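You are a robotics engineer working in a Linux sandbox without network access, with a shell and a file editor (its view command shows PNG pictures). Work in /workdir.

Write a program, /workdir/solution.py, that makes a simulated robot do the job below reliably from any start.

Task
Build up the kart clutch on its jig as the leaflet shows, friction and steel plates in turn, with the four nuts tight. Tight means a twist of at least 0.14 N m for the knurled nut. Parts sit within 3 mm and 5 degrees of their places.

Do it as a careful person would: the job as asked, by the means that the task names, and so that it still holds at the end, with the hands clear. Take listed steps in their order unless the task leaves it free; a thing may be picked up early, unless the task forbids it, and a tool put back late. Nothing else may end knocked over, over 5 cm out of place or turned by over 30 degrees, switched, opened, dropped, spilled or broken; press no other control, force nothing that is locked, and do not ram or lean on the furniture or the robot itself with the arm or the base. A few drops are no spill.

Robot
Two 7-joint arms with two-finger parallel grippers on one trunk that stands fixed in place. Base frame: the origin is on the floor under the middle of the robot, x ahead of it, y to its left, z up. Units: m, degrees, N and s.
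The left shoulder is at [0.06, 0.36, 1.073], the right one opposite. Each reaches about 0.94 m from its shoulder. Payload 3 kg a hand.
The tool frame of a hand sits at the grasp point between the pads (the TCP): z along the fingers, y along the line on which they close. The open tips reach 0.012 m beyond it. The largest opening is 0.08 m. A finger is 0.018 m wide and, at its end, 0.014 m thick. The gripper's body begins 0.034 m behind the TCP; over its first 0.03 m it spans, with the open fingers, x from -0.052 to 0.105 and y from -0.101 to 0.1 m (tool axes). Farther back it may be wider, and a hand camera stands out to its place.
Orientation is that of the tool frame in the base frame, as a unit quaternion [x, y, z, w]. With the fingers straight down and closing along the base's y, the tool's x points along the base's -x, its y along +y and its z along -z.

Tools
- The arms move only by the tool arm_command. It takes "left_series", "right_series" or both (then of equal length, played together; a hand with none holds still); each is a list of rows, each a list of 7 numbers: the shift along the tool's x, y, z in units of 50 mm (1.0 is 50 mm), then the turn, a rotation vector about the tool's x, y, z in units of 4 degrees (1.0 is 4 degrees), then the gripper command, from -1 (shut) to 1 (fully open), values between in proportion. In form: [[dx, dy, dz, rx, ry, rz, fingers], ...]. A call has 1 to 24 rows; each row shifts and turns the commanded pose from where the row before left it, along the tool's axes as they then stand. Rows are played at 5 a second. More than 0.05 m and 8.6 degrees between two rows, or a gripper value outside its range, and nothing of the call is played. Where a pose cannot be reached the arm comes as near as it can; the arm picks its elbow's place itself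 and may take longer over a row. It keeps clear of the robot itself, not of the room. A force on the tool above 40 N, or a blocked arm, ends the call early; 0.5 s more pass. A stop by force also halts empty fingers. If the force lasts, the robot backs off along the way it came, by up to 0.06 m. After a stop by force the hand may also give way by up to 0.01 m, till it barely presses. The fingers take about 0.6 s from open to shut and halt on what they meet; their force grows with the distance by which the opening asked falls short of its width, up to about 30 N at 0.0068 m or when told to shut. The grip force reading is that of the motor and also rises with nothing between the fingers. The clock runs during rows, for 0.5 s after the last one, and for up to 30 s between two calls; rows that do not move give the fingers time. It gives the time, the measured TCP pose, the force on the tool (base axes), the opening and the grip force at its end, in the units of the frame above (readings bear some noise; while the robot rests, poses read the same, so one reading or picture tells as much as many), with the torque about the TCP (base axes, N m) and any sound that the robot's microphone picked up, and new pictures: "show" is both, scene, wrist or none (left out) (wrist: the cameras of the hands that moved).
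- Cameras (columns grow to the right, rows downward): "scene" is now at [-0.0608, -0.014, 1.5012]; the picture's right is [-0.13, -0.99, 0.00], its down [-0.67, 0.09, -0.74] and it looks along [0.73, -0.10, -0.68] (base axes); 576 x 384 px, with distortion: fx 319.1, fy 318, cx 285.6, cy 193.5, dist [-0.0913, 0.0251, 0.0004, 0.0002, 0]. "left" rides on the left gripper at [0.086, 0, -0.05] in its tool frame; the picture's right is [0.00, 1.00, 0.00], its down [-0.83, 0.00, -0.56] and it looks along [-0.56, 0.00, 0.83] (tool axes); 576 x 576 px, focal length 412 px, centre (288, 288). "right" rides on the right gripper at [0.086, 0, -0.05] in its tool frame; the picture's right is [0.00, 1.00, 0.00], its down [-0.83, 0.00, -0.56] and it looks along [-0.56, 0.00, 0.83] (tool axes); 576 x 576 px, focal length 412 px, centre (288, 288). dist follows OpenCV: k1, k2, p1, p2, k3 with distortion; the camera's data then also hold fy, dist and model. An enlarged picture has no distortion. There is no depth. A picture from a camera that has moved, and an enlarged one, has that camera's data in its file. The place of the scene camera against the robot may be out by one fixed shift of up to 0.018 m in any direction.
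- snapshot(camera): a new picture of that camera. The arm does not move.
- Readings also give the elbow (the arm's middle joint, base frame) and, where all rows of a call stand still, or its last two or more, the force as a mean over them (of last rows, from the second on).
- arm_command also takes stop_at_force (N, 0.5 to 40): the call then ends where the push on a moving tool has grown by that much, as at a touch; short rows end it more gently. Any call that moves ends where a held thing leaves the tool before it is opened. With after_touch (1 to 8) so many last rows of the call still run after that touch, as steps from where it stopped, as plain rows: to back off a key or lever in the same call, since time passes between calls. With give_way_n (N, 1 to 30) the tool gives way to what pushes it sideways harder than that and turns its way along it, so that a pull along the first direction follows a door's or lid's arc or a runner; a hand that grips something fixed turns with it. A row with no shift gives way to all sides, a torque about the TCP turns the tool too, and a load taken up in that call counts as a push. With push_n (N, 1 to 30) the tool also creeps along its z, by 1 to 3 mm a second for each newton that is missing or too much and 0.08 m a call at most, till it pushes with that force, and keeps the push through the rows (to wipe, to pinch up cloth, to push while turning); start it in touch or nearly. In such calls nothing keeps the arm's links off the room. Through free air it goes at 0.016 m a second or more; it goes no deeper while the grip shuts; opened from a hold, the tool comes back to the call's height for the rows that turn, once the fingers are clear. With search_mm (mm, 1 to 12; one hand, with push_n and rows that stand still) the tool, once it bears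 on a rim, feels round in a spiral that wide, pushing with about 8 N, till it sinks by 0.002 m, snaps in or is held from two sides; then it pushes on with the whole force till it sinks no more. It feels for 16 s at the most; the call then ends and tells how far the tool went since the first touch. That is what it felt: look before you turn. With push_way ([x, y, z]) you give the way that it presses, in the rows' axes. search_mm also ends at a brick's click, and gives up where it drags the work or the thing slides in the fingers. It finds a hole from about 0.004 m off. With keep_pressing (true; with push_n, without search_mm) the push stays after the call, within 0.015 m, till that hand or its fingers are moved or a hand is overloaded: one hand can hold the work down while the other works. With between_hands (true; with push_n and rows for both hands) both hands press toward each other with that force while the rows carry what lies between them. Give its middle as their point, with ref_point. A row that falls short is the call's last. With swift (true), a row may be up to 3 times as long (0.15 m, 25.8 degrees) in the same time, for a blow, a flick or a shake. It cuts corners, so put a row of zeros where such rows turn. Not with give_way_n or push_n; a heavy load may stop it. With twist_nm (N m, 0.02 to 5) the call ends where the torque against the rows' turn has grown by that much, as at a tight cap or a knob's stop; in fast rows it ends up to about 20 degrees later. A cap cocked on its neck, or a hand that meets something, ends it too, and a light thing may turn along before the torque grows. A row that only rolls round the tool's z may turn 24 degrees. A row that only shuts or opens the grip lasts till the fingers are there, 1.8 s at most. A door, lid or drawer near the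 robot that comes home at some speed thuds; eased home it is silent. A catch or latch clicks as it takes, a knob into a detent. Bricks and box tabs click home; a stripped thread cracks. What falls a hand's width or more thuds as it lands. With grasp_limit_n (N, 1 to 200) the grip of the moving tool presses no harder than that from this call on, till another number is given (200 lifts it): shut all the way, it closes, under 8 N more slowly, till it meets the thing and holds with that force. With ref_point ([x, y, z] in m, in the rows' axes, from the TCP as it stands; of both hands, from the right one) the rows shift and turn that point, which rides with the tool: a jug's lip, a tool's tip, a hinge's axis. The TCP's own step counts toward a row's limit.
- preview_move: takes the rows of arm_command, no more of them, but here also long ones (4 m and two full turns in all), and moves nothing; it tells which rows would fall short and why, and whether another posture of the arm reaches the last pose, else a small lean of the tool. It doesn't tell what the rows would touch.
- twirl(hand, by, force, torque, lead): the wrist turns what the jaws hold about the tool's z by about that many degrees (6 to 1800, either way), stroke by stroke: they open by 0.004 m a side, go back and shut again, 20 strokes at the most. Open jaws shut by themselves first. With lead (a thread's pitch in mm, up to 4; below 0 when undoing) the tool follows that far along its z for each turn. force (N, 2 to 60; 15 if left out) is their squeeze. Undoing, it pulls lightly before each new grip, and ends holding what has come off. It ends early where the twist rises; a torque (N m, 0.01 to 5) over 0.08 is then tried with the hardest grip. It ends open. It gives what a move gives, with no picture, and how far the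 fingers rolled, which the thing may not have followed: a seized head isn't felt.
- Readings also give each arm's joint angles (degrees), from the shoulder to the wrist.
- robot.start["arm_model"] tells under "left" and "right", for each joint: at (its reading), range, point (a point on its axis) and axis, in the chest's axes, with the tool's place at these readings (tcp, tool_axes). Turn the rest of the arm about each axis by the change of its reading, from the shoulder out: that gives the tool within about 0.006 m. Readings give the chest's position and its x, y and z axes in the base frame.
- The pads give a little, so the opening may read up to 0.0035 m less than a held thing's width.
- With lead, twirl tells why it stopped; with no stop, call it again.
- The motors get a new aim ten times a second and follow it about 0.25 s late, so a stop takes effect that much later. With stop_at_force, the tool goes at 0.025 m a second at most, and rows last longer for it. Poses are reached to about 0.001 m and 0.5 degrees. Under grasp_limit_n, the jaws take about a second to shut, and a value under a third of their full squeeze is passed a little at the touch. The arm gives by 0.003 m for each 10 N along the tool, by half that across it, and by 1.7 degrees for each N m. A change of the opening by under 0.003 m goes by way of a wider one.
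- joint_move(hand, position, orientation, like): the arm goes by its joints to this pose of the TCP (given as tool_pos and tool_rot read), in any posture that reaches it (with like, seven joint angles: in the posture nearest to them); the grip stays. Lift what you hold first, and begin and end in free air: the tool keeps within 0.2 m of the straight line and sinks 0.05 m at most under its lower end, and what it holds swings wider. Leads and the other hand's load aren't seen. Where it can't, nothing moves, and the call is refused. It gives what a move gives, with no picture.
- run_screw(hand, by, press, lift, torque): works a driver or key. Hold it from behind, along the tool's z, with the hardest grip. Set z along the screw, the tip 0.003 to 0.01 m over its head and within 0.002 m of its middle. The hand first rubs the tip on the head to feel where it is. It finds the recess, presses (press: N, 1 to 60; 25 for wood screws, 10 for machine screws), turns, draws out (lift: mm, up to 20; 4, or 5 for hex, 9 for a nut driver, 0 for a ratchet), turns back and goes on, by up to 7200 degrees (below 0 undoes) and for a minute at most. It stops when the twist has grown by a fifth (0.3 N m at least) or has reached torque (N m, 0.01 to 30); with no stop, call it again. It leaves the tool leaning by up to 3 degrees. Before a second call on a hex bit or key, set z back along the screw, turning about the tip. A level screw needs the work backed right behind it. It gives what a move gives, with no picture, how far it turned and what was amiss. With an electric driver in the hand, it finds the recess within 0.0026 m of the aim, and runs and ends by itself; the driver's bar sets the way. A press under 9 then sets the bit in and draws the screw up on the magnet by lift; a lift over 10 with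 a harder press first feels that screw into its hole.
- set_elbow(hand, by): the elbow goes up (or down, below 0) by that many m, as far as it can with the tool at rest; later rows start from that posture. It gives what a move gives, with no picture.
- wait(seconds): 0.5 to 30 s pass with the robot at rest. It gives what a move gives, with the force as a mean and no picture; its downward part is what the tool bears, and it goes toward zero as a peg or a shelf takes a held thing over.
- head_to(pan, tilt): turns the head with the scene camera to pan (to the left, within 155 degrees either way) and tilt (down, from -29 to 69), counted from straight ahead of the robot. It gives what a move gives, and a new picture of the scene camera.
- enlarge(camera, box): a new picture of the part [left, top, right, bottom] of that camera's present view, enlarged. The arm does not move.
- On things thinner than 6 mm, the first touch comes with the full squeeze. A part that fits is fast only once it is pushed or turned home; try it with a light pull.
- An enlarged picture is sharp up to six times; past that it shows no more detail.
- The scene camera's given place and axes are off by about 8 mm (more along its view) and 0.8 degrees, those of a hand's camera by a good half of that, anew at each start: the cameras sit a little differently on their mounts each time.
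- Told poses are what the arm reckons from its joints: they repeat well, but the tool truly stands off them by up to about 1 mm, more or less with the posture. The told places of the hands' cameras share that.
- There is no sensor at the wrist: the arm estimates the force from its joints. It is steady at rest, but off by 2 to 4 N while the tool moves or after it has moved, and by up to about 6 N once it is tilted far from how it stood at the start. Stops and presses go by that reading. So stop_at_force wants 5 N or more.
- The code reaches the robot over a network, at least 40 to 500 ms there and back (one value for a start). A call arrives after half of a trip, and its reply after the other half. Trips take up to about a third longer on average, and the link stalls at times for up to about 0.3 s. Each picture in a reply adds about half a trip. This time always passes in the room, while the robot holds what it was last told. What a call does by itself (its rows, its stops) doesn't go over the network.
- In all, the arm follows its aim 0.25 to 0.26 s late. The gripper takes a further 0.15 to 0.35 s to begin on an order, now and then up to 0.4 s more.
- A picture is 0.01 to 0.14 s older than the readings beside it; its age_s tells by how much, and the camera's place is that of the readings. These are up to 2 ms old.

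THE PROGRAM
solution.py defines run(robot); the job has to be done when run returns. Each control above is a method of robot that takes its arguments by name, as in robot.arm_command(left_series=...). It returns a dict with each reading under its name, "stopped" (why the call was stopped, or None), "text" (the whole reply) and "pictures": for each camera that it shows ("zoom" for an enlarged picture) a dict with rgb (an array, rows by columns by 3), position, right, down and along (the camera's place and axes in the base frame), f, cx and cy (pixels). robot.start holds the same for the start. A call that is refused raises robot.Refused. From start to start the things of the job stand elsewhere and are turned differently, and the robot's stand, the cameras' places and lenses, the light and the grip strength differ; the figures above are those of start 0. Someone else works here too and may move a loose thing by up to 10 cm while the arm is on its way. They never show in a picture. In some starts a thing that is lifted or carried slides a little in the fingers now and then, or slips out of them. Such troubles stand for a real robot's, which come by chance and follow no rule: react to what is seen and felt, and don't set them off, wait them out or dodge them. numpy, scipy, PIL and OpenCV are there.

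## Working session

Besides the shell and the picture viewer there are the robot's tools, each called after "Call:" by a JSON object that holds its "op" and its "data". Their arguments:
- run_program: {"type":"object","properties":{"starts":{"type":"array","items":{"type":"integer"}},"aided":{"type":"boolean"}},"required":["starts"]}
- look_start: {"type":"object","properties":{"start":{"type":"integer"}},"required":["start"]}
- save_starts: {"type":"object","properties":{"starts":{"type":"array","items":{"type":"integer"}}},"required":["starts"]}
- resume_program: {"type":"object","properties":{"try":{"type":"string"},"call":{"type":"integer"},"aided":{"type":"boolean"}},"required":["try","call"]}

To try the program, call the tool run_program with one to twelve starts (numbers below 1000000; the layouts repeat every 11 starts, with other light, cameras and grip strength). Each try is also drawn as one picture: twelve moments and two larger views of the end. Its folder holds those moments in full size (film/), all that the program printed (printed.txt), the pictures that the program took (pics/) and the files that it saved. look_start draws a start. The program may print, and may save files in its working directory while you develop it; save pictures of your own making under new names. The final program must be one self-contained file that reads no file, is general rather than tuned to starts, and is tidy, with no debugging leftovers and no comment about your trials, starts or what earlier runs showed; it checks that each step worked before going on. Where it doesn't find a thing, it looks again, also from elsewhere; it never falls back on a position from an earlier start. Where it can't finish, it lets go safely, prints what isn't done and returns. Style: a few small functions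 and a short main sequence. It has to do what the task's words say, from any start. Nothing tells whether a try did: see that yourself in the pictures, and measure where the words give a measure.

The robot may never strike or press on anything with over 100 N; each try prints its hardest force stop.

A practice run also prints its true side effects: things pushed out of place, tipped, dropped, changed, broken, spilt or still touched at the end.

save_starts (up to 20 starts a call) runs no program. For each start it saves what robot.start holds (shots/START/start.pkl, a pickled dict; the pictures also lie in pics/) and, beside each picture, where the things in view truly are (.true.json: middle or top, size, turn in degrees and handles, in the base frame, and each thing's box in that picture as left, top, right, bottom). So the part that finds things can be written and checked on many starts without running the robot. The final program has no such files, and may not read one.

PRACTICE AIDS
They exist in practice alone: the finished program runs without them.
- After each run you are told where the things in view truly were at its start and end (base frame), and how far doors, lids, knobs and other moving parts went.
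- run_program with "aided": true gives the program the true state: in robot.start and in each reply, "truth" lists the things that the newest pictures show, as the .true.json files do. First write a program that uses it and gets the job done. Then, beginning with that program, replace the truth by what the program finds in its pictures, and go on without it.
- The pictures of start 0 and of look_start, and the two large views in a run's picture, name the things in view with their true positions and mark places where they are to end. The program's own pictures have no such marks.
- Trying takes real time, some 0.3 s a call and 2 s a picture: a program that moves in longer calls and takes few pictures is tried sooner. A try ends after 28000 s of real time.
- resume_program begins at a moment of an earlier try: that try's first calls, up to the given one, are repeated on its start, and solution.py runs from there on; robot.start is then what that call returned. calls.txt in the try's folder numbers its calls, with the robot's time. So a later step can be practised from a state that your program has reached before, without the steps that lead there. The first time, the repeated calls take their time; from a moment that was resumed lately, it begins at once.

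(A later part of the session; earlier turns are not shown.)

```bash
cd /workdir; cat src/a_geometry.py src/b_shapes.py
```

```text
"""Builds up the kart clutch on its jig, part by part, in the order of the leaflet.

The hand cameras are first calibrated on the jig's label. Each part is then found by fitting a
model of its edges to the pictures: on the bench, in the fingers and at last in its seat.
Lengths are in mm and angles in degrees. Poses are 4 x 4 matrices in the robot's base frame.
"""
import copy
import itertools
from dataclasses import dataclass, field, replace

import cv2
import numpy as np
from scipy.optimize import least_squares
from scipy.spatial.transform import Rotation


class Setback(Exception):
    """A step did not work out."""


class Missing(Exception):
    """A step cannot be done, however often it is tried."""


# ---------------------------------------------------------------- geometry

def pose(at=(0, 0, 0), turn=(0, 0, 0)):
    """The pose at a point, turned by a rotation vector."""
    matrix = np.eye(4)
    matrix[:3, :3] = Rotation.from_rotvec(np.array(turn, float), degrees=True).as_matrix()
    matrix[:3, 3] = at
    return matrix


def level(at, yaw=0.0):
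    return pose(at, (0, 0, yaw))


def shifted(frame, by):
    return pose(by) @ frame


def raised(frame, by):
    return shifted(frame, (0, 0, by))


def spun(frame, angle):
    """A pose turned about its own z axis."""
    return frame @ level((0, 0, 0), angle)


def tipped(frame, turn, height):
    """A pose turned by a rotation vector in its own axes, about the point at that height on its z axis."""
    return frame @ pose((0, 0, height), turn) @ pose((0, 0, -height))


def nudged(frame, change):
    """A pose shifted by change[:3] and turned about its own origin by change[3:], in base axes."""
    return pose(frame[:3, 3] + change[:3], change[3:]) @ shifted(frame, -frame[:3, 3])


def carry(frame, points):
    """Points given in a frame, in the axes of its parent."""
    return np.asarray(points, float) @ frame[:3, :3].T + frame[:3, 3]


def inverse(frame):
    return np.linalg.inv(frame)


def turn_of(frame):
    return Rotation.from_matrix(frame[:3, :3]).as_rotvec(degrees=True)


def yaw_of(frame):
    return np.degrees(np.arctan2(frame[1, 0] - frame[0, 1], frame[0, 0] + frame[1, 1]))


def tilt_of(frame):
    return np.degrees(np.arccos(np.clip(frame[2, 2], -1, 1)))


def bearing_of(vector):
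    return np.degrees(np.arctan2(vector[1], vector[0]))


def heading(angle):
    return np.array([np.cos(np.radians(angle)), np.sin(np.radians(angle)), 0.0])


def wrap(angle, period=360.0):
    return (angle + period / 2) % period - period / 2


def apart(a, b):
    """The level distance between two poses."""
    return np.linalg.norm(a[:2, 3] - b[:2, 3])


def grid(*axes):
    return np.stack(np.meshgrid(*axes, indexing="ij"), -1).reshape(-1, len(axes))


def span(half, step):
    count = int(np.ceil(half / step - 1e-9))
    return np.arange(-count, count + 1) * step


def lattice(reach, step):
    """Shifts within a reach along x, y and z."""
    return grid(*(span(half, step) for half in reach))


# ---------------------------------------------------------------- the parts

def ring(radius, z, at=(0, 0), count=None):
    """Points of a level circle, each with its tangent."""
    angle = np.linspace(0, 2 * np.pi, count or int(np.clip(3 * radius, 24, 96)), endpoint=False)
    cos, sin, zero = np.cos(angle), np.sin(angle), 0 * angle
    return np.stack([at[0] + radius * cos, at[1] + radius * sin, z + zero, -sin, cos, zero], 1)


def outline(corners, count=3):
    """Points along the straight lines from corner to corner, each with its tangent."""
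    corners, share = np.array(corners, float), (np.arange(count)[:, None] + 1) / (count + 1)
    return np.vstack([np.hstack([a + share * (b - a), np.tile((b - a) / np.linalg.norm(b - a), (count, 1))])
                      for a, b in zip(corners, corners[1:])])


def around(edges, count, first=0.0):
    """Edges repeated at equal angles round the z axis."""
    turns = [level((0, 0, 0), first + 360 * k / count) for k in range(count)]
    return np.vstack([np.hstack([carry(turn, edges[:, :3]), carry(turn, edges[:, 3:])]) for turn in turns])


def tube(inner, outer, bottom, top, at=(0, 0)):
    """The signed distance from an upright tube, as a function of points."""
    def distance(points):
        radius = np.hypot(points[..., 0] - at[0], points[..., 1] - at[1])
        across = np.maximum(radius - outer, inner - radius if inner else -np.inf)
        return np.maximum(across, np.maximum(bottom - points[..., 2], points[..., 2] - top))
    return distance


def block(low, high):
    """The signed distance from a box, as a function of points."""
    low, high = np.array(low, float), np.array(high, float)
    return lambda points: np.maximum(low - points, points - high).max(-1)


@dataclass(eq=False)
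class Shape:
    """A kind of part, with the origin in the middle of its underside."""
    name: str
    radius: float
    height: float
    edges: list
    solids: list
    rods: list = field(default_factory=list)  # upright cylinders whose sides show: x, y, radius, bottom, top
    period: float = 0.0                       # the turn after which it looks the same; 0 if round
    stand: float = 0.0                        # how far over the bench it is laid out
    colour: str = "grey"
    face: list = field(default_factory=list)  # circles that show this colour: radius, height
    waist: float = 0.0                        # the height at which its widest part begins
    steepest: float = 55.0                    # the greatest tilt at which it may come to lie
    spins: tuple = ()                         # turns to try with a round part, for the sake of its knurl

    @property
    def large(self):
        return self.radius > 50

    @property
    def topples(self):
        return self.steepest >= 90

    def distance(self, points):
        return np.min([solid(points) for solid in self.solids], 0)

    def resting(self, at, yaw, tilt):
        """Its pose with the middle over a point of a surface, and its top leaning toward `yaw`."""
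        cos, sin, _ = heading(tilt)
        drop = self.radius * sin + (self.height / 2 - self.waist) * abs(cos)
        return tipped(level(np.add(at, (0, 0, drop - self.height / 2)), yaw), (0, tilt, 0), self.height / 2)


@dataclass(eq=False)
class Thing:
    shape: Shape
    pose: np.ndarray
    score: float = 1.0

    @property
    def middle(self):
        return carry(self.pose, (0, 0, self.shape.height / 2))

    @property
    def points(self):
        return carry(self.pose, np.vstack(self.shape.edges)[::3, :3])

    @property
    def top(self):
        return self.middle[2] + self.extent((0, 0, 1))

    def extent(self, way):
        """How far it reaches from its middle in a direction."""
        along = min(abs(self.pose[:3, 2] @ way), 1)
        return self.shape.radius * np.sqrt(1 - along ** 2) + self.shape.height / 2 * along

    @property
    def promise(self):
        """Its score in a view from afar, where large parts show less well but are seldom mistaken."""
        return self.score + 0.15 * self.shape.large

    def distance(self, points):
        return self.shape.distance(carry(inverse(self.pose), points))

    def matches(self, other):
        return self.shape is other.shape and apart(self.pose, other.pose) < 4


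def clearance(points, things):
    """The least distance between the points and the things; below 0 if a point is inside one."""
    near = [thing for thing in things
            if np.linalg.norm(points[:, :2] - thing.middle[:2], axis=1).min() < thing.shape.radius + 15]
    return min([thing.distance(points).min() for thing in near], default=10.0)


def both_ends(height, *circles):
    """Circles (radius, depth) at the two ends of a part."""
    return [ring(radius, z) for radius, depth in circles for z in (depth, height - depth)]


def square(half, z, count=5):
    return around(outline([(half, -half, z), (half, half, z)], count), 4)


POSTS = [tuple(27.5 * heading(45 + 90 * k)[:2]) for k in range(4)]
LABEL = np.array([[-6.6, -45, 0], [-6.6, 45, 0], [6.6, -45, 0], [6.6, 45, 0]])
LABEL_ON_JIG = np.array([-59.0, 0, 10.5])

SHAFT = Shape("shaft", 8, 53.4, [square(4.0, 53.4), square(5.8, 50.8)], [tube(0, 4, 43, 53)])
STUD = Shape("stud", 3, 103, [ring(2.2, 103)], [tube(0, 2.8, 86, 102.4)], rods=[(0, 0, 3, 96, 101.5)])
JIG = Shape("jig", 100, 53.4, [ring(20.7, 22), ring(21.7, 21), *SHAFT.edges],
            [block((-70, -70, 0), (70, 70, 10)), tube(0, 21.5, 10, 22), tube(0, 7.8, 22, 43), tube(0, 4, 43, 53)],
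            rods=[(0, 0, 8, 24, 41)], period=90)
SLEEVE = Shape("bronze sleeve", 12.5, 18,
               both_ends(18, (9.4, 0), (11.75, 0), (8.7, 0.7), (12.45, 0.7)),
               [tube(8.9, 12.3, 0, 17.4)], rods=[(0, 0, 12.45, 2, 16)], colour="yellow", face=[(10.6, 18)],
               steepest=90)
BASKET = Shape("clutch basket", 63, 47,
               [ring(13.2, 15.3), ring(61.6, 15), ring(61.6, 9.5),
                around(outline([(59.2, -14.1, 47), (60.9, 0, 47), (59.2, 14.1, 47)], 4), 8, 22.5),
                around(outline([(56.8, -13.6, 47), (58.4, 0, 47), (56.8, 13.6, 47)], 4), 8, 22.5),
                around(outline([(54.7, -14.5, 42), (54.7, -14.5, 16), (56.6, 0, 15.3), (54.7, 14.5, 16),
                                (54.7, 14.5, 42)], 3), 8, 22.5)],
               [tube(13.3, 61.2, 0, 15), tube(57, 61, 15, 46.5)], period=45, face=[(35, 15.3)])
WASHER = Shape("thrust washer", 18, 3,
               [ring(9.4, 3), ring(17.3, 3), ring(8.7, 2.3), ring(17.95, 2.3), ring(8.7, 0.5), ring(17.95, 0.5)],
               [tube(8.9, 17.7, 0.7, 2.4)], stand=9, face=[(13.4, 3)])
HUB = Shape("clutch hub", 54, 60,
            [ring(54, 4), ring(54, 0), ring(13, 18), ring(32.2, 17.4), square(6.15, 18),
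             around(outline([(35, -7.2, 18), (36.7, -7.6, 18), (37.7, 0, 18), (36.7, 7.6, 18), (35, 7.2, 18)], 2), 8)]
            + [ring(2.2, 60, at, 12) for at in POSTS],
            [tube(0, 53.7, 0, 3.8), tube(32.4, 36.5, 0, 17.5), tube(8, 12.8, 0, 17.8)]
            + [tube(0, 4.8, 0, 43, at) for at in POSTS] + [tube(0, 2.8, 0, 59.5, at) for at in POSTS],
            rods=[(*at, 5, 20, 42) for at in POSTS] + [(*at, 3, 47, 58) for at in POSTS], period=90, face=[(46, 4)])
FRICTION = Shape("friction plate", 61, 3.4,
                 [ring(40.2, 2.8), ring(41, 3.2), ring(54.3, 3.2),
                  around(outline([(55, -6.1, 2.8), (60.5, -6.1, 2.8), (60.5, 6.1, 2.8), (55, 6.1, 2.8)]), 8),
                  around(outline([(42, -1.2, 3.2), (53, -1.2, 3.2)]), 16),
                  around(outline([(42, 1.2, 3.2), (53, 1.2, 3.2)]), 16)],
                 [tube(40.4, 54.6, 0, 2.7)], period=45, stand=12, colour="brown", face=[(47.5, 3.2)])
STEEL = Shape("steel plate", 54, 2.2,
              [ring(54, 2.2), around(outline([(38.3, -8.8, 2.2), (39.3, 0, 2.2), (38.3, 8.8, 2.2)]), 8),
               around(outline([(39, -3.6, 2.2), (35, -3.6, 2.2), (35, 3.6, 2.2), (39, 3.6, 2.2)], 4), 8, 22.5)],
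              [tube(39.5, 53.8, 0, 2.1)], period=45, stand=12, face=[(47, 2.2)])
PUSHER = Shape("pusher", 11, 20,
               [ring(10.95, 12), ring(10.95, 8), ring(4.0, 20), ring(4.8, 19.2), ring(4.8, 12),
                ring(5.0, 0), ring(5.8, 0.7), ring(5.8, 8)],
               [tube(0, 10.7, 8, 11.8), tube(0, 4.6, 0, 19.3), tube(0, 5.6, 0, 8)],
               rods=[(0, 0, 4.8, 13, 19), (0, 0, 5.8, 1, 7)], stand=8, face=[(8, 12), (2, 20)],
               waist=8, steepest=180)
BEARING = Shape("release bearing", 13, 8,
                both_ends(8, (5.8, 0), (8.1, 0), (10.3, 0), (12.3, 0), (5.05, 0.7), (12.95, 0.7)),
                [tube(5.3, 12.7, 0.6, 7.4)], rods=[(0, 0, 12.95, 1.5, 6.5)], face=[(9.2, 8)], steepest=90)
PRESSURE = Shape("pressure plate", 54, 16,
                 [ring(54, 5), ring(54, 0), ring(8.6, 16), ring(7.8, 15.2), ring(16.2, 16), ring(17, 15.2)]
                 + [ring(5.6, 5, at) for at in POSTS],
                 [tube(17, 53.7, 0, 4.8), tube(8, 16.8, 0, 15.3)], period=90, stand=12, colour="red", face=[(44, 5)])
SPRING = Shape("clutch spring", 8.5, 28,
               both_ends(28, (6.6, 0), (7.9, 0), (5.9, 0.7), (8.4, 0.7)),
               [tube(6.2, 8.2, 0, 27.3)], colour="blue", face=[(7.2, 28)], steepest=90)
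NUT = Shape("knurled nut", 11, 11,
            both_ends(11, (2.88, 0)) + [around(ring(radius, z, count=1), 24, first) for radius, first in ((11, 0), (10.35, 7.5))
                                for z in (0, 11)],
            [tube(3.1, 10.2, 0, 10.8)], rods=[(0, 0, 10.97, 1, 10)], colour="yellow", face=[(6.8, 11)], steepest=90,
            spins=(0, -2, 2, -5, 5, 7.5))
RAILS = Shape("rails", 80, 12, [], [block((-75, y - 4, 0), (75, y + 4, 12)) for y in (-30, 30)])
STAND = Shape("stand", 32, 16, [], [tube(0, 25, 0, 16), tube(0, 32, 0, 9)])

KIT = {SLEEVE: 1, BASKET: 1, WASHER: 1, HUB: 1, FRICTION: 3, STEEL: 2, PUSHER: 1, BEARING: 1,
       PRESSURE: 1, SPRING: 4, NUT: 4}
```

```bash
cd /workdir; cat src/c_vision.py src/d_arm.py
```

```text
# ---------------------------------------------------------------- seeing

class View:
    """A picture with the pose of its camera. `blind` lists what may hide things in it."""
    BINS = 12

    def __init__(self, picture, mount=np.eye(4), blind=()):
        self.told = np.eye(4)
        self.told[:3] = np.column_stack([picture["right"], picture["down"], picture["along"],
                                         1000 * np.array(picture["position"])])
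        self.camera = self.told @ mount
        self.rgb, self.focal, self.blind = picture["rgb"], picture["f"], list(blind)
        self.centre = np.array([picture["cx"], picture["cy"]]) - 0.5
        smooth = cv2.GaussianBlur(np.sqrt(self.rgb.astype(np.float32) + 5), (0, 0), 1.0)
        self.slope = [cv2.Sobel(smooth, -1, dx, 1 - dx) / 8 for dx in (1, 0)]
        self.grain = 4 * np.median(np.sqrt((self.slope[0] ** 2 + self.slope[1] ** 2).sum(-1))) + 0.02
        self._maps = {}

    @property
    def eye(self):
        return self.camera[:3, 3]

    def behind(self, things):
        """The same view, with these things in the way too."""
        view = copy.copy(self)
        view.blind = self.blind + list(things)
        return view

    def project(self, points):
        local = (points - self.eye) @ self.camera[:3, :3]
        return local[..., :2] / np.maximum(local[..., 2:], 1) * self.focal + self.centre

    def on_level(self, pixels, z):
        """Where the rays through pixels meet the level z."""
        plane = (np.asarray(pixels, float) - self.centre) / self.focal
        rays = np.concatenate([plane, np.ones_like(plane[..., :1])], -1) @ self.camera[:3, :3].T
        return self.eye + rays * (z - self.eye[2]) / np.minimum(rays[..., 2:], -1e-3)

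    def inside(self, pixels):
        return ((pixels > 3) & (pixels < np.array(self.rgb.shape[1::-1]) - 4)).all(-1)

    def scale(self, point):
        """Pixels to the mm at a point."""
        return self.focal / max((point - self.eye) @ self.camera[:3, 2], 1)

    def across(self, pixels, normals):
        """How clearly an edge runs through each pixel, square to its normal: 0 to 1."""
        dx, dy = (sample(slope, pixels) for slope in self.slope)
        nx, ny = normals[..., :1], normals[..., 1:]
        clear = np.linalg.norm(dx * nx + dy * ny, axis=-1) - 0.7 * np.linalg.norm(dx * ny - dy * nx, axis=-1)
        clear = np.maximum(clear, 0)
        return clear / (clear + self.grain)

    def edge_maps(self, slack):
        """For each direction, how clear an edge there is within `slack` pixels: 0 to 255."""
        slack = int(round(slack))
        if slack not in self._maps:
            if 0 not in self._maps:
                dx, dy = self.slope
                xx, xy, yy = (dx * dx).sum(-1), (dx * dy).sum(-1), (dy * dy).sum(-1)
                maps = []
                for cos, sin, _ in (heading(180 * k / self.BINS).astype(np.float32) for k in range(self.BINS)):
                    power = np.clip(cos * cos * xx + 2 * cos * sin * xy + sin * sin * yy, 0, xx + yy)
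                    clear = np.maximum(np.sqrt(power) - 1.5 * np.sqrt(xx + yy - power), 0)
                    maps.append((255 * clear / (clear + self.grain)).astype(np.uint8))
                self._maps[0] = np.array(maps)
            disc = cv2.getStructuringElement(cv2.MORPH_ELLIPSE, (2 * slack + 1,) * 2)
            self._maps[slack] = np.array([cv2.blur(cv2.dilate(m, disc), (slack + 1 | 1,) * 2) for m in self._maps[0]])
        return self._maps[slack]


def nearest(views, where):
    return min(views, key=lambda view: apart(view.camera, where))


def sample(image, pixels):
    rows = pixels.reshape(len(pixels), -1, 2).astype(np.float32)
    values = cv2.remap(image, rows[..., 0], rows[..., 1], cv2.INTER_LINEAR)
    return values.reshape(pixels.shape[:-1] + image.shape[2:])


def unhidden(view, shape, where, points):
    """Those of a part's points, given in its own frame, that nothing hides."""
    way = carry(inverse(where), view.eye) - points[:, :3]
    way /= np.linalg.norm(way, axis=1, keepdims=True)
    rays = points[:, None, :3] + way[:, None] * np.r_[1:12:1.0, 12:90:2.0, 90:170:6.0][:, None]
    hidden = (shape.distance(rays) < 0).any(1)
    for thing in view.blind:
        hidden |= (thing.distance(carry(where, rays)) < 0).any(1)
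    return points[~hidden]


def edges_in_view(view, shape, where):
    """The edge points that show of a part at a pose, with the outlines of its rods."""
    eye, edges = carry(inverse(where), view.eye), list(shape.edges)
    for x, y, radius, bottom, top in shape.rods:
        offset = eye[:2] - (x, y)
        graze = np.degrees(np.arccos(radius / max(np.linalg.norm(offset), radius)))
        for side in (-1, 1):
            foot = np.array([x, y, 0]) + radius * heading(bearing_of(offset) + side * graze)
            edges.append(outline([foot + (0, 0, bottom), foot + (0, 0, top)], 8))
    return unhidden(view, shape, where, np.vstack(edges))


def trace(view, edges, where):
    """The pixels of edge points and the normals of the edges in the picture."""
    pixels = view.project(carry(where, edges[:, :3]))
    way = view.project(carry(where, edges[:, :3] + 0.1 * edges[:, 3:])) - pixels
    return pixels, way[:, ::-1] * (1, -1) / (np.linalg.norm(way, axis=1, keepdims=True) + 1e-9)


def match(view, shape, where, shifts, step, count=250):
    """How well some `count` of a part's edge points show with its pose moved by each of the shifts."""
    edges = edges_in_view(view, shape, where)
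    if len(edges) <= 10:
        return np.zeros(len(shifts))
    edges, maps = edges[::1 + len(edges) // count], view.edge_maps(0.6 * step * view.scale(where[:3, 3]))
    normals = trace(view, edges, where)[1]
    bins = np.round(np.arctan2(normals[:, 1], normals[:, 0]) / np.pi * view.BINS).astype(int) % view.BINS
    pixels = view.project(carry(where, edges[:, :3]) + shifts[:, None])
    seen = view.inside(pixels)
    column, row = np.moveaxis(np.where(seen[..., None], pixels + 0.5, 0).astype(int), -1, 0)
    return (maps[bins, row, column] * seen).sum(1) / 255 / np.maximum(seen.sum(1), 0.6 * len(edges))


def search(views, shape, starts, shifts, step, count=250):
    """The part at the best of the start poses, each moved by each of the shifts, which lie about `step` apart."""
    scores = np.mean([[match(view, shape, start, shifts, step, count) for start in starts] for view in views], 0)
    start, shift = np.unravel_index(scores.argmax(), scores.shape)
    return Thing(shape, shifted(starts[start], shifts[shift]), scores.max())


def best(things):
    return max(things, key=lambda thing: thing.score, default=None)


def ranked(things):
    return sorted(things, key=lambda thing: -thing.score)


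def edge_offsets(view, edges, where, reach):
    """For each edge point: its normal, how far along that the nearest edge lies, and how clear it is."""
    pixels, normals = trace(view, edges, where)
    steps = span(reach + 1, 0.5)
    clear = view.across(pixels[:, None] + steps[:, None] * normals[:, None], normals[:, None])
    left, middle, right = clear[:, :-2], clear[:, 1:-1], clear[:, 2:]
    peaks = middle * (middle >= left) * (middle > right) * np.exp(-0.5 * (steps[1:-1] / (0.7 * reach)) ** 2)
    pick = np.arange(len(edges)), peaks.argmax(1)
    fine = 0.25 * (left[pick] - right[pick]) / np.minimum(left[pick] - 2 * middle[pick] + right[pick], -1e-6)
    weight = middle[pick] * (peaks[pick] > 0) * view.inside(pixels)
    return normals, steps[1:-1][pick[1]] + np.clip(fine, -0.5, 0.5), weight


def refine(views, shape, where, give, prior=None, start=0.8):
    """Fits a pose to the edges in the views. `give` is how far each of its six numbers may leave the prior."""
    prior = where if prior is None else prior
    stiffness = np.diag(1 / np.maximum(give, 1e-3) ** 2)
    for reach in start * np.array([1, 0.7, 0.5, 0.35, 0.3, 0.3]):
        spin = max(shape.spins, key=lambda angle: quality(views[0], shape, spun(where, angle)), default=0)
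        where, prior = spun(where, spin), spun(prior, spin)
        off = np.r_[where[:3, 3] - prior[:3, 3], turn_of(where @ inverse(prior))]
        normal, right = stiffness.copy(), -stiffness @ off
        for view in views:
            edges, scale = edges_in_view(view, shape, where), view.scale(where[:3, 3])
            if len(edges) < 10:
                continue
            pixel_reach = max(reach * scale, 1.5)
            normals, offsets, weight = edge_offsets(view, edges, where, pixel_reach)
            here = view.project(carry(where, edges[:, :3]))
            slopes = np.stack([((view.project(carry(nudged(where, 0.01 * unit), edges[:, :3])) - here)
                                * normals).sum(1) / 0.01 for unit in np.eye(6)], 1)
            weight = weight ** 2 / (1 + (2 * offsets / pixel_reach) ** 2) ** 2 / max(0.3 * scale, 1) ** 2
            normal += slopes.T @ (slopes * weight[:, None])
            right += slopes.T @ (offsets * weight)
        where = nudged(where, np.linalg.solve(normal, right))
    return Thing(shape, where, np.mean([quality(view, shape, where) for view in views]))


def quality(view, shape, where):
    """How much better the part's edges show at this pose than they would by chance: about 0 to 1."""
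    edges = edges_in_view(view, shape, where)
    if len(edges) < 10:
        return 0.0
    pixels, normals = trace(view, edges, where)
    seen, slack = view.inside(pixels), max(0.2 * view.scale(where[:3, 3]), 0.6)
    near = pixels[:, None] + np.linspace(-slack, slack, 5)[:, None] * normals[:, None]
    clear = view.across(near, normals[:, None]).max(1)
    return float((clear * seen).sum() / max(seen.sum(), 0.6 * len(edges), 30))


def colour_mask(rgb, colour):
    red, green, blue = np.moveaxis(rgb.astype(np.float32) + 1, -1, 0)
    warm = (red > 1.25 * blue) & (red > 0.95 * green)
    bench = (2 * green > 1.12 * (red + blue)) & (green > red)
    return {"blue": (blue > 1.25 * red) & (blue > 1.1 * green), "red": red > 2.2 * green,
            "yellow": warm & (red < 2.0 * green) & (green > 1.3 * blue), "brown": warm & (red > 1.2 * green),
            "grey": (np.maximum(red, blue) < 1.45 * np.minimum(red, blue)) & ~bench, "bench": bench}[colour]


def colour_share(view, colour, places, circles):
    """How much of the level circles (radius, height) round each of the places shows that colour."""
    points = np.vstack([ring(*circle, count=12)[:, :3] for circle in circles])
    pixels = view.project(np.reshape(places, (-1, 1, 3)) + points)
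    return (colour_mask(sample(view.rgb, pixels), colour) & view.inside(pixels)).mean(1)


def shows_colour(view, thing):
    """Whether a part has the colour of its kind: on its face, or on its side if it has fallen over."""
    shape = thing.shape
    if shape.topples and tilt_of(thing.pose) > 40:
        return colour_share(view, shape.colour, thing.middle, [(min(shape.radius, shape.height) / 3, 0)])[0] > 0.4
    face = unhidden(view, shape, thing.pose, np.vstack([ring(*circle, count=50) for circle in shape.face]))
    pixels = view.project(carry(thing.pose, face[:, :3]))
    facing = (view.eye - thing.middle) @ thing.pose[:3, 2] / np.linalg.norm(view.eye - thing.middle)
    return len(face) > 2 and facing > 0.35 and colour_mask(sample(view.rgb, pixels), shape.colour).mean() > 0.6


def new_patches(view, earlier, shape, z, known):
    """Where over the level z a part may lie, by patches of its colour that are new and are none of the known things."""
    pixels = earlier.project(view.on_level(np.dstack(np.indices(view.rgb.shape[:2])[::-1]), z))
    now, before = (cv2.GaussianBlur(rgb.astype(np.float32) + 1, (0, 0), 1.2) for rgb in (view.rgb, sample(earlier.rgb, pixels)))
    change = np.linalg.norm(np.sqrt(now) - np.sqrt(before * np.median(now / before)), axis=-1)
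    mask = (change > 1) & earlier.inside(pixels) & colour_mask(now, shape.colour) & ~colour_mask(before, shape.colour)
    mask = mask.astype(np.uint8)
    for thing in known:
        foot = carry(thing.pose, ring(thing.shape.radius + 3, thing.shape.waist)[:, :3])
        hull = cv2.convexHull(view.project(np.vstack([thing.points, foot])).astype(np.int32))
        cv2.polylines(cv2.fillConvexPoly(mask, hull, 0), [hull], True, 0, 7)
    for operation, size in ((cv2.MORPH_OPEN, 3), (cv2.MORPH_CLOSE, 9)):
        mask = cv2.morphologyEx(mask, operation, np.ones((size, size), np.uint8))
    for contour in cv2.findContours(mask, cv2.RETR_EXTERNAL, cv2.CHAIN_APPROX_SIMPLE)[0]:
        middle, radius = cv2.minEnclosingCircle(view.on_level(contour[:, 0], z)[:, :2].astype(np.float32))
        size = radius / np.hypot(shape.radius, shape.height / 2) + 1e-3
        yield Thing(shape, level((*middle, z - shape.height / 2)), min(size, 1 / size))


def search_step(shape):
    return 0.06 * shape.radius ** 0.8 + 0.4


def locate(view, shape, guess, reach):
    """The part within `reach` of the guess, at the same height and tilt but at any turn about its axis."""
    step, angles = search_step(shape), np.arange(0, shape.period or 1, 3.0)
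    for turns, half, pitch in ((angles[::len(angles) // 3 + 1], reach, step), (angles, 2 * step, step / 2)):
        guess = search([view], shape, [spun(guess, turn) for turn in turns], lattice((half, half, 0), pitch), pitch).pose
    return refine([view], shape, guess, (9, 9, 0, 0, 0, 9 * bool(shape.period)), start=step)


def rough_fits(view, shape, at, reach, steepest):
    """Poses at any tilt up to the steepest in which a part may show within `reach` of a point, the best first."""
    step, pitch, found = 1.5 * search_step(shape), 9 if shape.large else 15, []
    shifts = (lattice((reach, reach, 0), step)[:, None] + lattice((0, 0, 12 * shape.large), 12)).reshape(-1, 3)
    for tilt, spin in grid(np.arange(0, steepest + 1, pitch), np.arange(0, shape.period or 1, 15)):
        for way in np.linspace(0, 360, max(round(360 * heading(tilt)[1] / pitch), 1), endpoint=False):
            start = pose(at, tilt * heading(way)) @ level((0, 0, -shape.height / 2), spin)
            scores = match(view, shape, start, shifts, step, 60)
            found += [Thing(shape, shifted(start, shifts[k]), scores[k]) for k in np.argsort(-scores)[:3]]
    kept = []
    for thing in ranked(found):
        if len(kept) < 60 and all(np.linalg.norm(thing.middle - other.middle) > 2 * step
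                                  or thing.pose[:3, 2] @ other.pose[:3, 2] < 0.9 for other in kept):
            kept.append(thing)
    return kept


def pin_down(views, shape, at, reach, steepest, known):
    """Fits to the views of a part that lies within `reach` of a point, among the known things."""
    def climb(thing, turn, step, depth):
        ray = (views[0].eye - thing.middle) / np.linalg.norm(views[0].eye - thing.middle)
        shifts = lattice((2 * step, 2 * step, 0), step)[:, None] + span(depth, step)[:, None] * ray
        turns = [turn * heading(way) for way in range(0, 360, 60)] + [(0, 0, turn), (0, 0, -turn)] * bool(shape.period)
        starts = [thing.pose] + [tipped(thing.pose, way, shape.height / 2) for way in turns if turn]
        return search(views, shape, starts, shifts.reshape(-1, 3), step, 90)

    step, turn = 1.5 * search_step(shape), 4.2 if shape.large else 7
    fits = [climb(thing, 0, step, 30) for thing in rough_fits(views[0], shape, at, reach, steepest)]
    fits = ranked(fit for fit in fits if clearance(fit.points, known) > -1.5 * step - 1)[:8]
    fits = [climb(climb(fit, turn, 0.6 * step, 2 * step), turn / 2, 0.35 * step, step) for fit in fits]
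    views = [view.behind(known) for view in views]
    fits = [refine(views, shape, fit.pose, (3, 3, 3, 5, 5, 5), start=search_step(shape)) for fit in fits]
    fits = [fit for fit in fits if clearance(fit.points, known) > -1.5 and any(shows_colour(view, fit) for view in views)]
    return [replace(fit, pose=level(fit.pose[:3, 3], yaw_of(fit.pose))) if tilt_of(fit.pose) < 2 else fit for fit in fits]


def spot(view, shape, z):
    """The parts of one kind that may stand on the bench with their undersides at the level z."""
    step, found = 1.5 * search_step(shape), []
    corners = view.on_level(grid([0, view.rgb.shape[1]], [0, view.rgb.shape[0]]), z + shape.height / 2)[:, :2]
    low, high = np.maximum(corners.min(0), view.eye[:2] - 520), np.minimum(corners.max(0), view.eye[:2] + 520)
    for tile in grid(np.arange(low[0], high[0] + 35, 70), np.arange(low[1], high[1] + 35, 70), [z]):
        shifts = lattice((35, 35, 0), step)
        colour = colour_share(view, shape.colour, tile + shifts, shape.face)
        likely = (colour > 0.45) & (colour_share(view, "bench", tile + shifts, [(shape.radius + 22, 0)]) > 0.2)
        if likely.any():
            scores = match(view, shape, level(tile), shifts[likely], step, 90) * (0.3 + colour[likely])
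            found += [Thing(shape, level(tile + shifts[likely][k]), scores[k]) for k in np.argsort(-scores)[:30]]
    things = []
    for thing in ranked(found):
        if thing.score > 0.35 and all(apart(thing.pose, other.pose) > 1.3 * shape.radius for other in things):
            things.append(thing)

    def settle(guess):
        fits = [locate(view, shape, guess, 1.5 * step), refine([view], shape, guess, (9, 9, 0, 0, 0, 0), start=step)]
        for fit in fits:
            fit.score *= 0.4 + 0.6 * colour_share(view, shape.colour, fit.pose[:3, 3], shape.face)[0]
        return best(fits)

    return [settle(thing.pose) for thing in things[:KIT[shape] + 2]]


def rails_under(view, plate):
    """The wooden rails on which a plate lies."""
    bars = grid(span(66, 2), (-30, 30), [0])
    frames = [level(plate.pose[:3, 3], yaw) for yaw in range(0, 180, 2)]
    bare = [colour_mask(sample(view.rgb, view.project(carry(frame, bars))), "bench").mean() for frame in frames]
    return Thing(RAILS, raised(frames[np.argmin(bare)], -RAILS.height))


def label_corners(view, z):
    """The corner pixels of the jig's yellow label, in the order of LABEL, and its rough pose; or None."""
    red, green, blue = np.moveaxis(view.rgb.astype(np.float32), -1, 0)
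    mask = (green > 1.45 * blue + 8) & (red > 0.92 * green) & (red < 1.4 * green)
    for contour in cv2.findContours(mask.astype(np.uint8), cv2.RETR_EXTERNAL, cv2.CHAIN_APPROX_NONE)[0]:
        if len(contour) < 60 or not view.inside(contour[:, 0]).all():
            continue
        box = cv2.minAreaRect(view.on_level(contour[:, 0], z)[:, :2].astype(np.float32))
        if abs(max(box[1]) - 90) < 12 and abs(min(box[1]) - 13.5) < 5:
            loop = np.c_[cv2.boxPoints(box), np.full(4, z)]
            long = max(np.diff(loop[:3], axis=0), key=np.linalg.norm)
            axes = level(loop.mean(0), wrap(bearing_of(long) - 90, 180))
            order = np.argsort((carry(inverse(axes), loop)[:, :2] > 0) @ (2, 1))
            return sharpen_corners(view, view.project(loop))[order], axes
    return None


def sharpen_corners(view, corners):
    """Moves the sides of a bright four-sided patch onto its edges."""
    bright = cv2.GaussianBlur(view.rgb[..., :2].astype(np.float32).sum(-1), (0, 0), 0.7)
    for reach in (5, 3, 2):
        sides, steps = [], span(reach, 0.25)
        for a, b in zip(corners, np.roll(corners, -1, 0)):
            inward = (b - a)[::-1] * (1, -1) / np.linalg.norm(b - a)
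            inward *= np.sign((corners.mean(0) - a) @ inward)
            points = a + (b - a) * np.linspace(0.15, 0.85, 40)[:, None]
            rise = np.gradient(sample(bright, points[:, None] + steps[:, None] * inward), axis=1)
            rise = np.maximum(rise - 0.5 * rise.max(1, keepdims=True), 0) + 1e-9
            points += (rise @ steps / rise.sum(1))[:, None] * inward
            dx, dy, x, y = cv2.fitLine(points.astype(np.float32), cv2.DIST_HUBER, 0.3, 0.01, 0.01).ravel().astype(float)
            sides.append(np.cross((x, y, 1), (x + dx, y + dy, 1)))
        crossings = np.cross(np.roll(sides, 1, 0), sides)
        corners = crossings[:, :2] / crossings[:, 2:]
    return corners


def solve_mount(sightings, label, doubt):
    """How the camera truly sits on its mount, the label's pose (known to `doubt` mm) and each sighting's misfit."""
    def misfit(x):
        corners, rows = carry(level(x[6:9], x[9]), LABEL), []
        for view, pixels in sightings:
            local = carry(inverse(view.told @ pose(x[:3], x[3:6])), corners)
            rows.append((local[:, :2] - (pixels - view.centre) / view.focal * local[:, 2:]).ravel())
        return np.array(rows)

    def cost(x):
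        return np.r_[misfit(x).ravel() / 0.15, x[:3] / 5, x[3:6] / 0.8, (x[6:9] - label[:3, 3]) / doubt]

    x = least_squares(cost, np.r_[np.zeros(6), label[:3, 3], yaw_of(label)], loss="soft_l1").x
    return pose(x[:3], x[3:6]), level(x[6:9], x[9]), np.sqrt((misfit(x) ** 2).mean(1))


# ---------------------------------------------------------------- the arms

DOWN = pose(turn=(0, 180, 0))
TIP = 12.0            # how far the fingertips reach beyond the TCP
FINGER = 14.0         # the thickness of a fingertip
STRETCH = 712.0       # the longest distance from shoulder to wrist that is asked of an arm
PARKED = [-16, -17, 0, 141, 0, 56, -16]  # joint angles


def tool_pose(at, yaw, lean=0.0):
    """Fingers down at `at`, with the camera looking along `yaw` and the fingers leaning that way."""
    return level(at, yaw) @ pose(turn=(0, -lean, 0)) @ DOWN


def hand_boxes(gap):
    """Fingers, body, camera and housing as boxes in the tool frame."""
    boxes = [((-21, -101, -64), (21, 101, -34)), ((-31, -101, -100), (31, 101, -64)),
             ((-53, -18, -75), (-25, 18, -34)), ((70, -16, -75), (105, 16, -36))]
    for side in (-1, 1):
        for half_width, inner, outer, back, front in ((9, 0, FINGER, -7, TIP), (10, 7, 20, -20, -7), (11, 7, 27, -34, -20)):
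            near, far = sorted(side * (gap / 2 + np.array([inner, outer])))
            boxes.append(((-half_width, near, back), (half_width, far, front)))
    return boxes


def hand_points(gap):
    return np.vstack([grid(*(np.linspace(a, b, 2 + int((b - a) / 5)) for a, b in zip(low[:2], high[:2])), [high[2]])
                      for low, high in hand_boxes(gap)])


def hand_depth(tool):
    """How far the open hand reaches below its TCP."""
    return -(hand_points(80) @ tool[2, :3]).min()


class Arm:
    def __init__(self, robot, side):
        self.robot, self.side, self.reply = robot, side, robot.start
        self.sign = 1 if side == "left" else -1
        shoulder = robot.start["arm_model"][side]["point"][0]
        self.shoulder = 1000 * (np.array(shoulder) + robot.start["chest position"])
        whole = View(robot.start["pictures"][side])
        self.camera, self.focal, self.pixels = inverse(self.pose) @ whole.told, whole.focal, len(whole.rgb)
        self.mount = np.eye(4)
        self.asked_gap = 80.0

    def reading(self, name):
        return np.array(self.reply[f"{self.side}_{name}"], float)

    @property
    def pose(self):
        return pose(1000 * self.reading("tool_pos"), Rotation.from_quat(self.reading("tool_rot")).as_rotvec(degrees=True))

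    @property
    def gap(self):
        return 1000 * float(self.reading("grip_width"))

    @property
    def force(self):
        return self.reading("wrist_force")

    def azimuth(self, point):
        return bearing_of(point - self.shoulder)

    def wrist_turn(self, tool):
        """The tool's yaw, counted from the middle of the range of the last joint."""
        return wrap(yaw_of(tool @ DOWN) - self.azimuth(tool[:3, 3]) + 47 * self.sign)

    def slack(self, tool):
        """How much further the arm could stretch at this pose."""
        offset = carry(tool, (0, 0, -207)) - self.shoulder
        along = offset @ tool[:3, 2]
        return STRETCH - np.hypot(along, np.sqrt(offset @ offset - along ** 2) - 88)

    def reaches(self, tool):
        return self.slack(tool) >= 0 and abs(self.wrist_turn(tool)) < 150

    def path(self, goal, speed):
        """Poses from here to the goal, one for each row, with the wrist turning the way that it can."""
        ends = []
        for tool in (self.pose, goal):
            yaw = self.wrist_turn(tool) + self.azimuth(tool[:3, 3]) - 47 * self.sign
            ends.append(np.r_[tool[:3, 3], turn_of(tool @ DOWN @ level((0, 0, 0), -yaw))[:2], yaw])
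        change = ends[1] - ends[0]
        rows = max(np.linalg.norm(change[:3]) / (speed / 5), np.linalg.norm(change[3:]) / min(7.8, speed / 12))
        steps = [0.4, 0.8] + [1.0] * int(np.ceil(rows - 2.4)) + [0.8, 0.4] if rows > 2 else [1.0] * int(rows + 1)
        stages = ends[0] + np.outer(np.r_[0, np.cumsum(steps)] / sum(steps), change)
        return [pose(s[:3], (*s[3:5], 0)) @ level((0, 0, 0), s[5]) @ DOWN for s in stages]

    def play(self, poses, gaps=None, **options):
        """Goes through the poses, one for each row after the first. Tells whether a stop that was asked for came."""
        gaps = np.clip(gaps or [self.asked_gap] * (len(poses) - 1), 0, 80).tolist()
        steps = [inverse(a) @ b for a, b in zip(poses, poses[1:])]
        rows = [[*(step[:3, 3] / 50).tolist(), *(turn_of(step) / 4).tolist(), gap / 40 - 1] for step, gap in zip(steps, gaps)]
        self.asked_gap = gaps[-1]
        for first in range(0, len(rows), 24):
            self.reply = self.robot.arm_command(**{f"{self.side}_series": rows[first:first + 24]}, **options)
            why = self.reply["stopped"]
            if why and ("left the tool" in why or not options.keys() - {"swift"}):
                raise Setback(f"the {self.side} arm was {why}")
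            if why:
                return True
        return False

    def move(self, goal, speed=230.0, settle=0, **options):
        """Goes straight to the goal at `speed` mm/s. Tells whether a stop that was asked for came."""
        stopped = self.play(self.path(goal, speed) + [goal] * settle, **options)
        if not stopped and np.linalg.norm(self.pose[:3, 3] - goal[:3, 3]) > 15:
            raise Setback(f"the {self.side} arm fell short")
        return stopped

    def feel(self, goal):
        """Goes gently toward the goal, as far as it can without pushing."""
        return self.move(goal, settle=2, stop_at_force=6)

    def line_up(self, goal):
        """Goes gently to the goal, and comes again from a little higher if the tool ends beside it."""
        for tries_left in (2, 1, 0):
            if self.feel(goal) or apart(self.pose, goal) < 0.7 or not tries_left:
                return
            note("line up", self.pose[:3, 3] - goal[:3, 3])
            self.move(raised(goal, 4), 60)

    def take_posture(self, angles):
        """Brings the joints near to these angles, with the tool where it is."""
        self.reply = self.robot.joint_move(hand=self.side, position=self.reading("tool_pos").tolist(),
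                                           orientation=self.reading("tool_rot").tolist(), like=angles)

    def set_gap(self, gap):
        self.play([self.pose] * 2, [gap])

    def look(self, at=None, size=0.0):
        """A picture of the hand's camera: the whole view, or one enlarged to `size` mm round a point."""
        fingers = Shape("fingers", 0, 0, [], [block(*box) for box in hand_boxes(self.gap)[4:]])
        if at is None:
            picture = self.robot.snapshot(camera=self.side)["pictures"][self.side]
        else:
            local = carry(inverse(self.pose @ self.camera @ self.mount), at)
            zoom, limit = self.focal / max(local[2], 30), self.pixels
            half = int(np.clip(zoom * size / 2, limit / 12, limit / 2))
            u, v = np.clip(zoom * local[:2] + limit / 2, half, limit - half).astype(int).tolist()
            picture = self.robot.enlarge(camera=self.side, box=[u - half, v - half, u + half, v + half])["pictures"]["zoom"]
        return View(picture, self.mount, [Thing(fingers, self.pose)])

    def close_up(self, thing, margin):
        return self.look(thing.middle, 2.3 * thing.shape.radius + thing.shape.height / 2 + margin)

    def viewpoint(self, at, yaw, lean, distance, aside=0.0):
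        """A pose in reach that shows a point from at least that distance, `aside` degrees over the picture's middle."""
        turn = tool_pose((0, 0, 0), self.azimuth(at) + yaw, lean)
        for extra in range(0, 400, 10):
            tool = shifted(turn, at - carry(turn @ self.camera @ pose(turn=(aside, 0, 0)), (0, 0, distance + extra)))
            if self.reaches(tool):
                return tool
        return None
```

```bash
cd /workdir; cat src/e_bench.py
```

```text
# ---------------------------------------------------------------- the bench

BENCH_HEIGHT = 740.0  # a first guess, until the label has been measured
LABEL_VIEWS = {"right": [(0, 15, 230, 0), (-80, 0, 200, 0), (-10, 0, 150, 12), (0, -10, 300, 15), (70, 0, 200, -8),
                         (150, -10, 220, 0)],
               "left": [(-50, 10, 300, -15), (0, 20, 240, 0), (0, 0, 300, -12), (50, 10, 300, -15)]}
FARTHEST = 925.0      # from a shoulder, for a part that can still be fetched
STATIONS = [[(-205, -300, 0, 0), (-205, 0, 0, 0), (-205, 300, 0, 0)],
            [(-170, 170, 50, -8), (-130, -90, -40, -8), (-130, -330, 35, -8)]]


class Bench:
    """The two arms and what is known of the things before them."""

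    def __init__(self, robot):
        self.left, self.right = Arm(robot, "left"), Arm(robot, "right")
        self.z, self.jig, self.label = BENCH_HEIGHT, None, None
        self.loose, self.built, self.stands = [], [], []
        self.views, self.first_views, self.failed_grips = [], [], []

    def safe_height(self):
        """A height over the top of everything."""
        return max([thing.top for thing in self.loose + self.built] + [self.z + HUB.height]) + 10

    def travel(self, arm, goal, below=0.0, **options):
        """Goes up, across and down to the goal. `below` is how far a load reaches under the TCP."""
        here = arm.pose
        high = self.safe_height() + max(below, hand_depth(here), hand_depth(goal))
        if high > here[2, 3] + 3:
            arm.move(raised(here, high - here[2, 3]), 150)
        if high > goal[2, 3] + 3:
            arm.move(raised(goal, high - goal[2, 3]))
        arm.move(goal, 230 if goal[2, 3] > high - 3 else 120, **options)

    def park(self, arm):
        """Takes an arm out of the way and undoes the drift of its joints toward their limits."""
        self.travel(arm, tool_pose((480, 480 * arm.sign, self.z + 300), 0), below=70)
        arm.take_posture(PARKED)

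    def find_label(self):
        for y in (-150, -400, 100):
            self.right.move(tool_pose((630, y, self.z + 260), 0))
            found = label_corners(self.right.look(), self.z + LABEL_ON_JIG[2])
            if found:
                return found[1]
        raise Setback("the jig was not found")

    def sight_label(self, arm):
        """Views of the label from all round, each with the pixels of its corners."""
        at, sightings = self.label[:3, 3], []
        for extra in (0, 60):
            for yaw, lean, distance, aside in LABEL_VIEWS[arm.side]:
                tool = arm.viewpoint(at, yaw, lean, distance + extra, aside)
                if tool is not None:
                    arm.move(tool, settle=2)
                    view = arm.look(at, 125)
                    found = label_corners(view, at[2])
                    sightings += [(view, found[0])] if found else []
            if len(sightings) >= len(LABEL_VIEWS[arm.side]) - 1 and np.median(solve_mount(sightings, self.label, 30)[2]) < 0.3:
                return sightings
        raise Setback(f"the {arm.side} camera could not be calibrated")

    def feel_height(self, jig):
        """The height of the bench, from a light touch on top of the jig's shaft."""
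        arm, touch = self.right, tool_pose(carry(jig, (0, 6, SHAFT.height + TIP)), 0)
        arm.asked_gap = 0
        arm.move(raised(touch, 30))
        arm.move(raised(touch, 6), 60, settle=2)
        felt = arm.feel(raised(touch, -7))
        z = arm.pose[2, 3] - TIP - SHAFT.height
        note("felt", felt, z, jig[2, 3], arm.force)
        arm.move(raised(touch, 30), 100)
        arm.asked_gap = 80
        return z if felt and abs(z - jig[2, 3]) < 4 else jig[2, 3]

    def measure_jig(self):
        """Calibrates the right camera and finds the jig's shaft."""
        arm, views = self.right, []
        self.label = self.find_label()
        sightings = self.sight_label(arm)
        arm.mount, self.label, _ = solve_mount(sightings, self.label, 30)
        self.z = self.feel_height(self.label @ pose(-LABEL_ON_JIG))
        self.label[2, 3] = self.z + LABEL_ON_JIG[2]
        arm.mount, self.label, misfit = solve_mount(sightings, self.label, (30, 30, 0.05))
        note("calibration", arm.mount[:3, 3], turn_of(arm.mount), self.label[:3, 3], yaw_of(self.label), misfit)
        guess = self.label @ pose(-LABEL_ON_JIG)
        for yaw in (60, 0):
            arm.move(tool_pose(carry(guess, (-10, 0, 110)), yaw), settle=2)
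            views.append(arm.look(carry(guess, (0, 0, 35)), 70))
        found = search(views[-1:], JIG, [guess], lattice((4, 4, 0), 0.5), 0.5)
        self.jig = refine(views, JIG, found.pose, (9, 9, 0.3, 0, 0, 0.2))
        note("jig", self.jig.pose[:3, 3], yaw_of(self.jig.pose), self.jig.score, guess[:3, 3])
        if self.jig.score < 0.35:
            raise Setback("the jig's shaft was not found")

    def calibrate_left(self):
        self.park(self.right)
        self.left.mount = solve_mount(self.sight_label(self.left), self.label, 1.0)[0]
        self.park(self.left)

    def lacks(self, shape):
        return sum(thing.shape is shape for thing in self.loose + self.built) < KIT[shape]

    def look_round(self, stations):
        self.right.asked_gap, views = 80, []
        for x, y, yaw, lean in stations:
            self.travel(self.right, tool_pose((*self.jig.pose[:2, 3] + (x, y), self.z + 260), yaw, lean), settle=1)
            views.append(self.right.look())
        return views

    def take_stock(self):
        """Lists the parts and what they are laid out on, and keeps pictures of the bench as it was found."""
        self.first_views = self.look_round(STATIONS[1] + STATIONS[0])
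        self.survey()
        for thing in self.loose:
            if thing.shape.stand:
                small = Thing(STAND, level((*thing.pose[:2, 3], self.z)))
                self.stands.append(rails_under(nearest(self.views, thing.pose), thing) if thing.shape.large else small)

    def survey(self, wanted=None, stations=STATIONS[0], strays=()):
        """Looks over the bench and lists the loose parts. A wanted kind is also sought fallen over or on the jig."""
        self.views = self.look_round(stations)
        known, self.loose = self.loose, list(strays)
        seen = [thing for shape in filter(self.lacks, KIT) for view in self.views
                for thing in spot(view, shape, self.z + shape.stand)]
        keep_survey(self, seen)
        for old in known:
            unseen = not any(view.inside(view.project(old.middle)) for view in self.views)
            if self.lacks(old.shape) and (unseen or any(thing.score > 0.3 and old.matches(thing) for thing in seen)):
                self.loose.append(old)
        for thing in self.worth_a_look(seen, heaped=False):
            if wanted or thing.promise < 0.6:
                thing = self.examine(thing.shape, thing.middle, 20, upright=True)
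            if thing and (thing.score > 0.52 or not wanted) and self.has_room(thing, heaped=False):
                self.loose.append(thing)
        if wanted and self.lacks(wanted):
            self.loose += self.hunt(wanted, [thing for thing in seen if thing.shape is wanted and wanted.large])
        note("survey", len(self.loose) + len(self.built), [(t.shape.name[-6:], *t.pose[:2, 3].round().astype(int).tolist(), round(float(t.score), 2)) for t in self.loose])

    def hunt(self, shape, seen):
        """A list with the likeliest stray part of that kind, wherever and however it lies; empty if none shows."""
        for view in self.views:
            seen += new_patches(view, nearest(self.first_views, view.camera), shape, self.z + 12, self.built + self.loose)
        for thing in seen:
            thing.score *= 0.5 if shape.colour == "yellow" and clearance(thing.points, self.stands) < 8 else 1
        places = [(thing.middle, 30 if shape.large else 16) for thing in self.worth_a_look(seen, heaped=True)]
        top = max([thing.pose[2, 3] + min(thing.shape.height, 20) for thing in self.built], default=self.z + 22)
        places.insert(2, (np.r_[self.jig.pose[:2, 3], min(top, self.z + 80) + shape.height / 2], 60))
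        found = []
        for at, reach in places[:6]:
            thing = self.examine(shape, at, reach)
            if thing and self.has_room(thing, heaped=True):
                found.append(thing)
                if thing.score > 0.56:
                    break
        return ranked(found)[:1]

    def worth_a_look(self, seen, heaped):
        """Yields those of the parts seen that may be ones that are still lacking, the likeliest first."""
        tried = []
        for thing in sorted(seen, key=lambda thing: -thing.promise):
            near = any(np.linalg.norm((thing.middle - arm.shoulder)[:2]) < FARTHEST for arm in (self.left, self.right))
            if thing.score > 0.28 and near and self.lacks(thing.shape) and self.has_room(thing, heaped):
                gaps = [apart(thing.pose, other.pose) for other in tried if other.shape is thing.shape]
                if min(gaps, default=np.inf) > 10 + thing.shape.radius / 5:
                    tried.append(thing)
                    yield thing

    def has_room(self, thing, heaped):
        """Whether none of the known things could account for this one. In a heap, large parts may overlap others."""
        def clashes(other):
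            radii = thing.shape.radius + other.shape.radius
            return apart(thing.pose, other.pose) < radii * (0.2 if heaped and radii > 50 else 0.8)

        return (not any(map(clashes, self.loose)) and (heaped or apart(thing.pose, self.jig.pose) > 80)
                and all(np.linalg.norm(thing.pose[:3, 3] - other.pose[:3, 3]) > 5 for other in self.built))

    def examine(self, shape, at, reach, upright=False):
        """The part that lies within `reach` of a point, from close looks from two sides; None if there is none."""
        arm, views = self.right, []
        size = 2.2 * (shape.radius + reach) + shape.height / 2
        distance = 1.2 * (self.safe_height() + 70 - at[2]) + shape.radius + reach / 2
        for angles in ([(0, 0), (0, 15), (0, 30)], [(50, 0), (50, 12), (35, 28), (-35, 20)]):
            tools = [arm.viewpoint(at, yaw, lean, distance) for yaw, lean in angles]
            for tool in [tool for tool in tools if tool is not None][:1]:
                self.travel(arm, tool, settle=2)
                views.append(arm.look(at, size))
        found = []
        for steepest in (0,) if upright else (0, shape.steepest):
            if views and not any(thing.score > 0.6 for thing in found):
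                fits = filter(self.could_rest, pin_down(views, shape, at, reach, steepest, [self.jig, *self.built]))
                found += [fit for fit in fits if steepest or tilt_of(fit.pose) < 5]
        [keep(view, ranked(found)[:1], at=at, reach=reach, shape=shape.name, known=[pack(t) for t in [self.jig, *self.built]]) for view in views]
        note("examined", *([desc(best(found)), best(found).middle - at, truth(arm, shape, best(found))] if found else [shape.name, at, "none", truth(arm, shape)]), len(views), len(found))
        return best(thing for thing in found if thing.score > 0.42)

    def could_rest(self, thing):
        """Whether a part could lie like this: as it was laid out, fallen over on the bench, or against something."""
        shape, lowest = thing.shape, 2 * thing.middle[2] - thing.top - self.z
        if -8 < lowest < shape.stand + 4 and (shape.topples or tilt_of(thing.pose) < 10):
            return True
        return clearance(thing.points, [self.jig, *self.built, *self.loose, *self.stands]) < 5

    def find(self, shape):
        """The loose parts of that kind, or only one that lies on the jig. Looks again, from elsewhere, if none is known."""
        for stations in (None, *STATIONS):
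            if stations:
                self.survey(shape, stations)
            things = sorted((thing for thing in self.loose if thing.shape is shape),
                            key=lambda thing: apart(thing.pose, self.jig.pose))
            if things and apart(things[0].pose, self.jig.pose) < 65 + shape.radius:
                return things[:1]
            if things:
                return sorted(things, key=lambda thing: np.linalg.norm(thing.pose[:2, 3] - self.right.shoulder[:2]))
        raise Missing(f"no {shape.name} was found")

    def free_places(self, thing):
        """Where a part could be set down: the empty rails if it is a plate, and the nearest spots of bare bench."""
        shape, others = thing.shape, [other for other in self.loose if other is not thing]

        def free(place):
            return (np.linalg.norm(place[:2, 3] - self.right.shoulder[:2]) < 785
                    and apart(place, self.jig.pose) > 140 + shape.radius / 2 and apart(place, thing.pose) > 20
                    and all(apart(place, other.pose) > shape.radius + other.shape.radius + 18 for other in others))

        def bare(place):
            circles = [(share * (shape.radius + 12), 0) for share in (0.3, 0.6, 0.8, 1)]
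            return all(colour_share(nearest(self.views, place), "bench", place[:3, 3], [circle])[0] > 0.9 for circle in circles)

        rails = [raised(stand.pose, RAILS.height) for stand in self.stands if stand.shape is RAILS and shape.stand > 10]
        spots = [level(at, yaw_of(thing.pose)) for at in grid(span(280, 20), span(440, 20), [0]) + self.jig.pose[:3, 3]]
        spots = sorted(filter(free, spots), key=lambda place: apart(place, thing.pose))
        return list(filter(free, rails)), list(itertools.islice(filter(bare, spots), 30))
```

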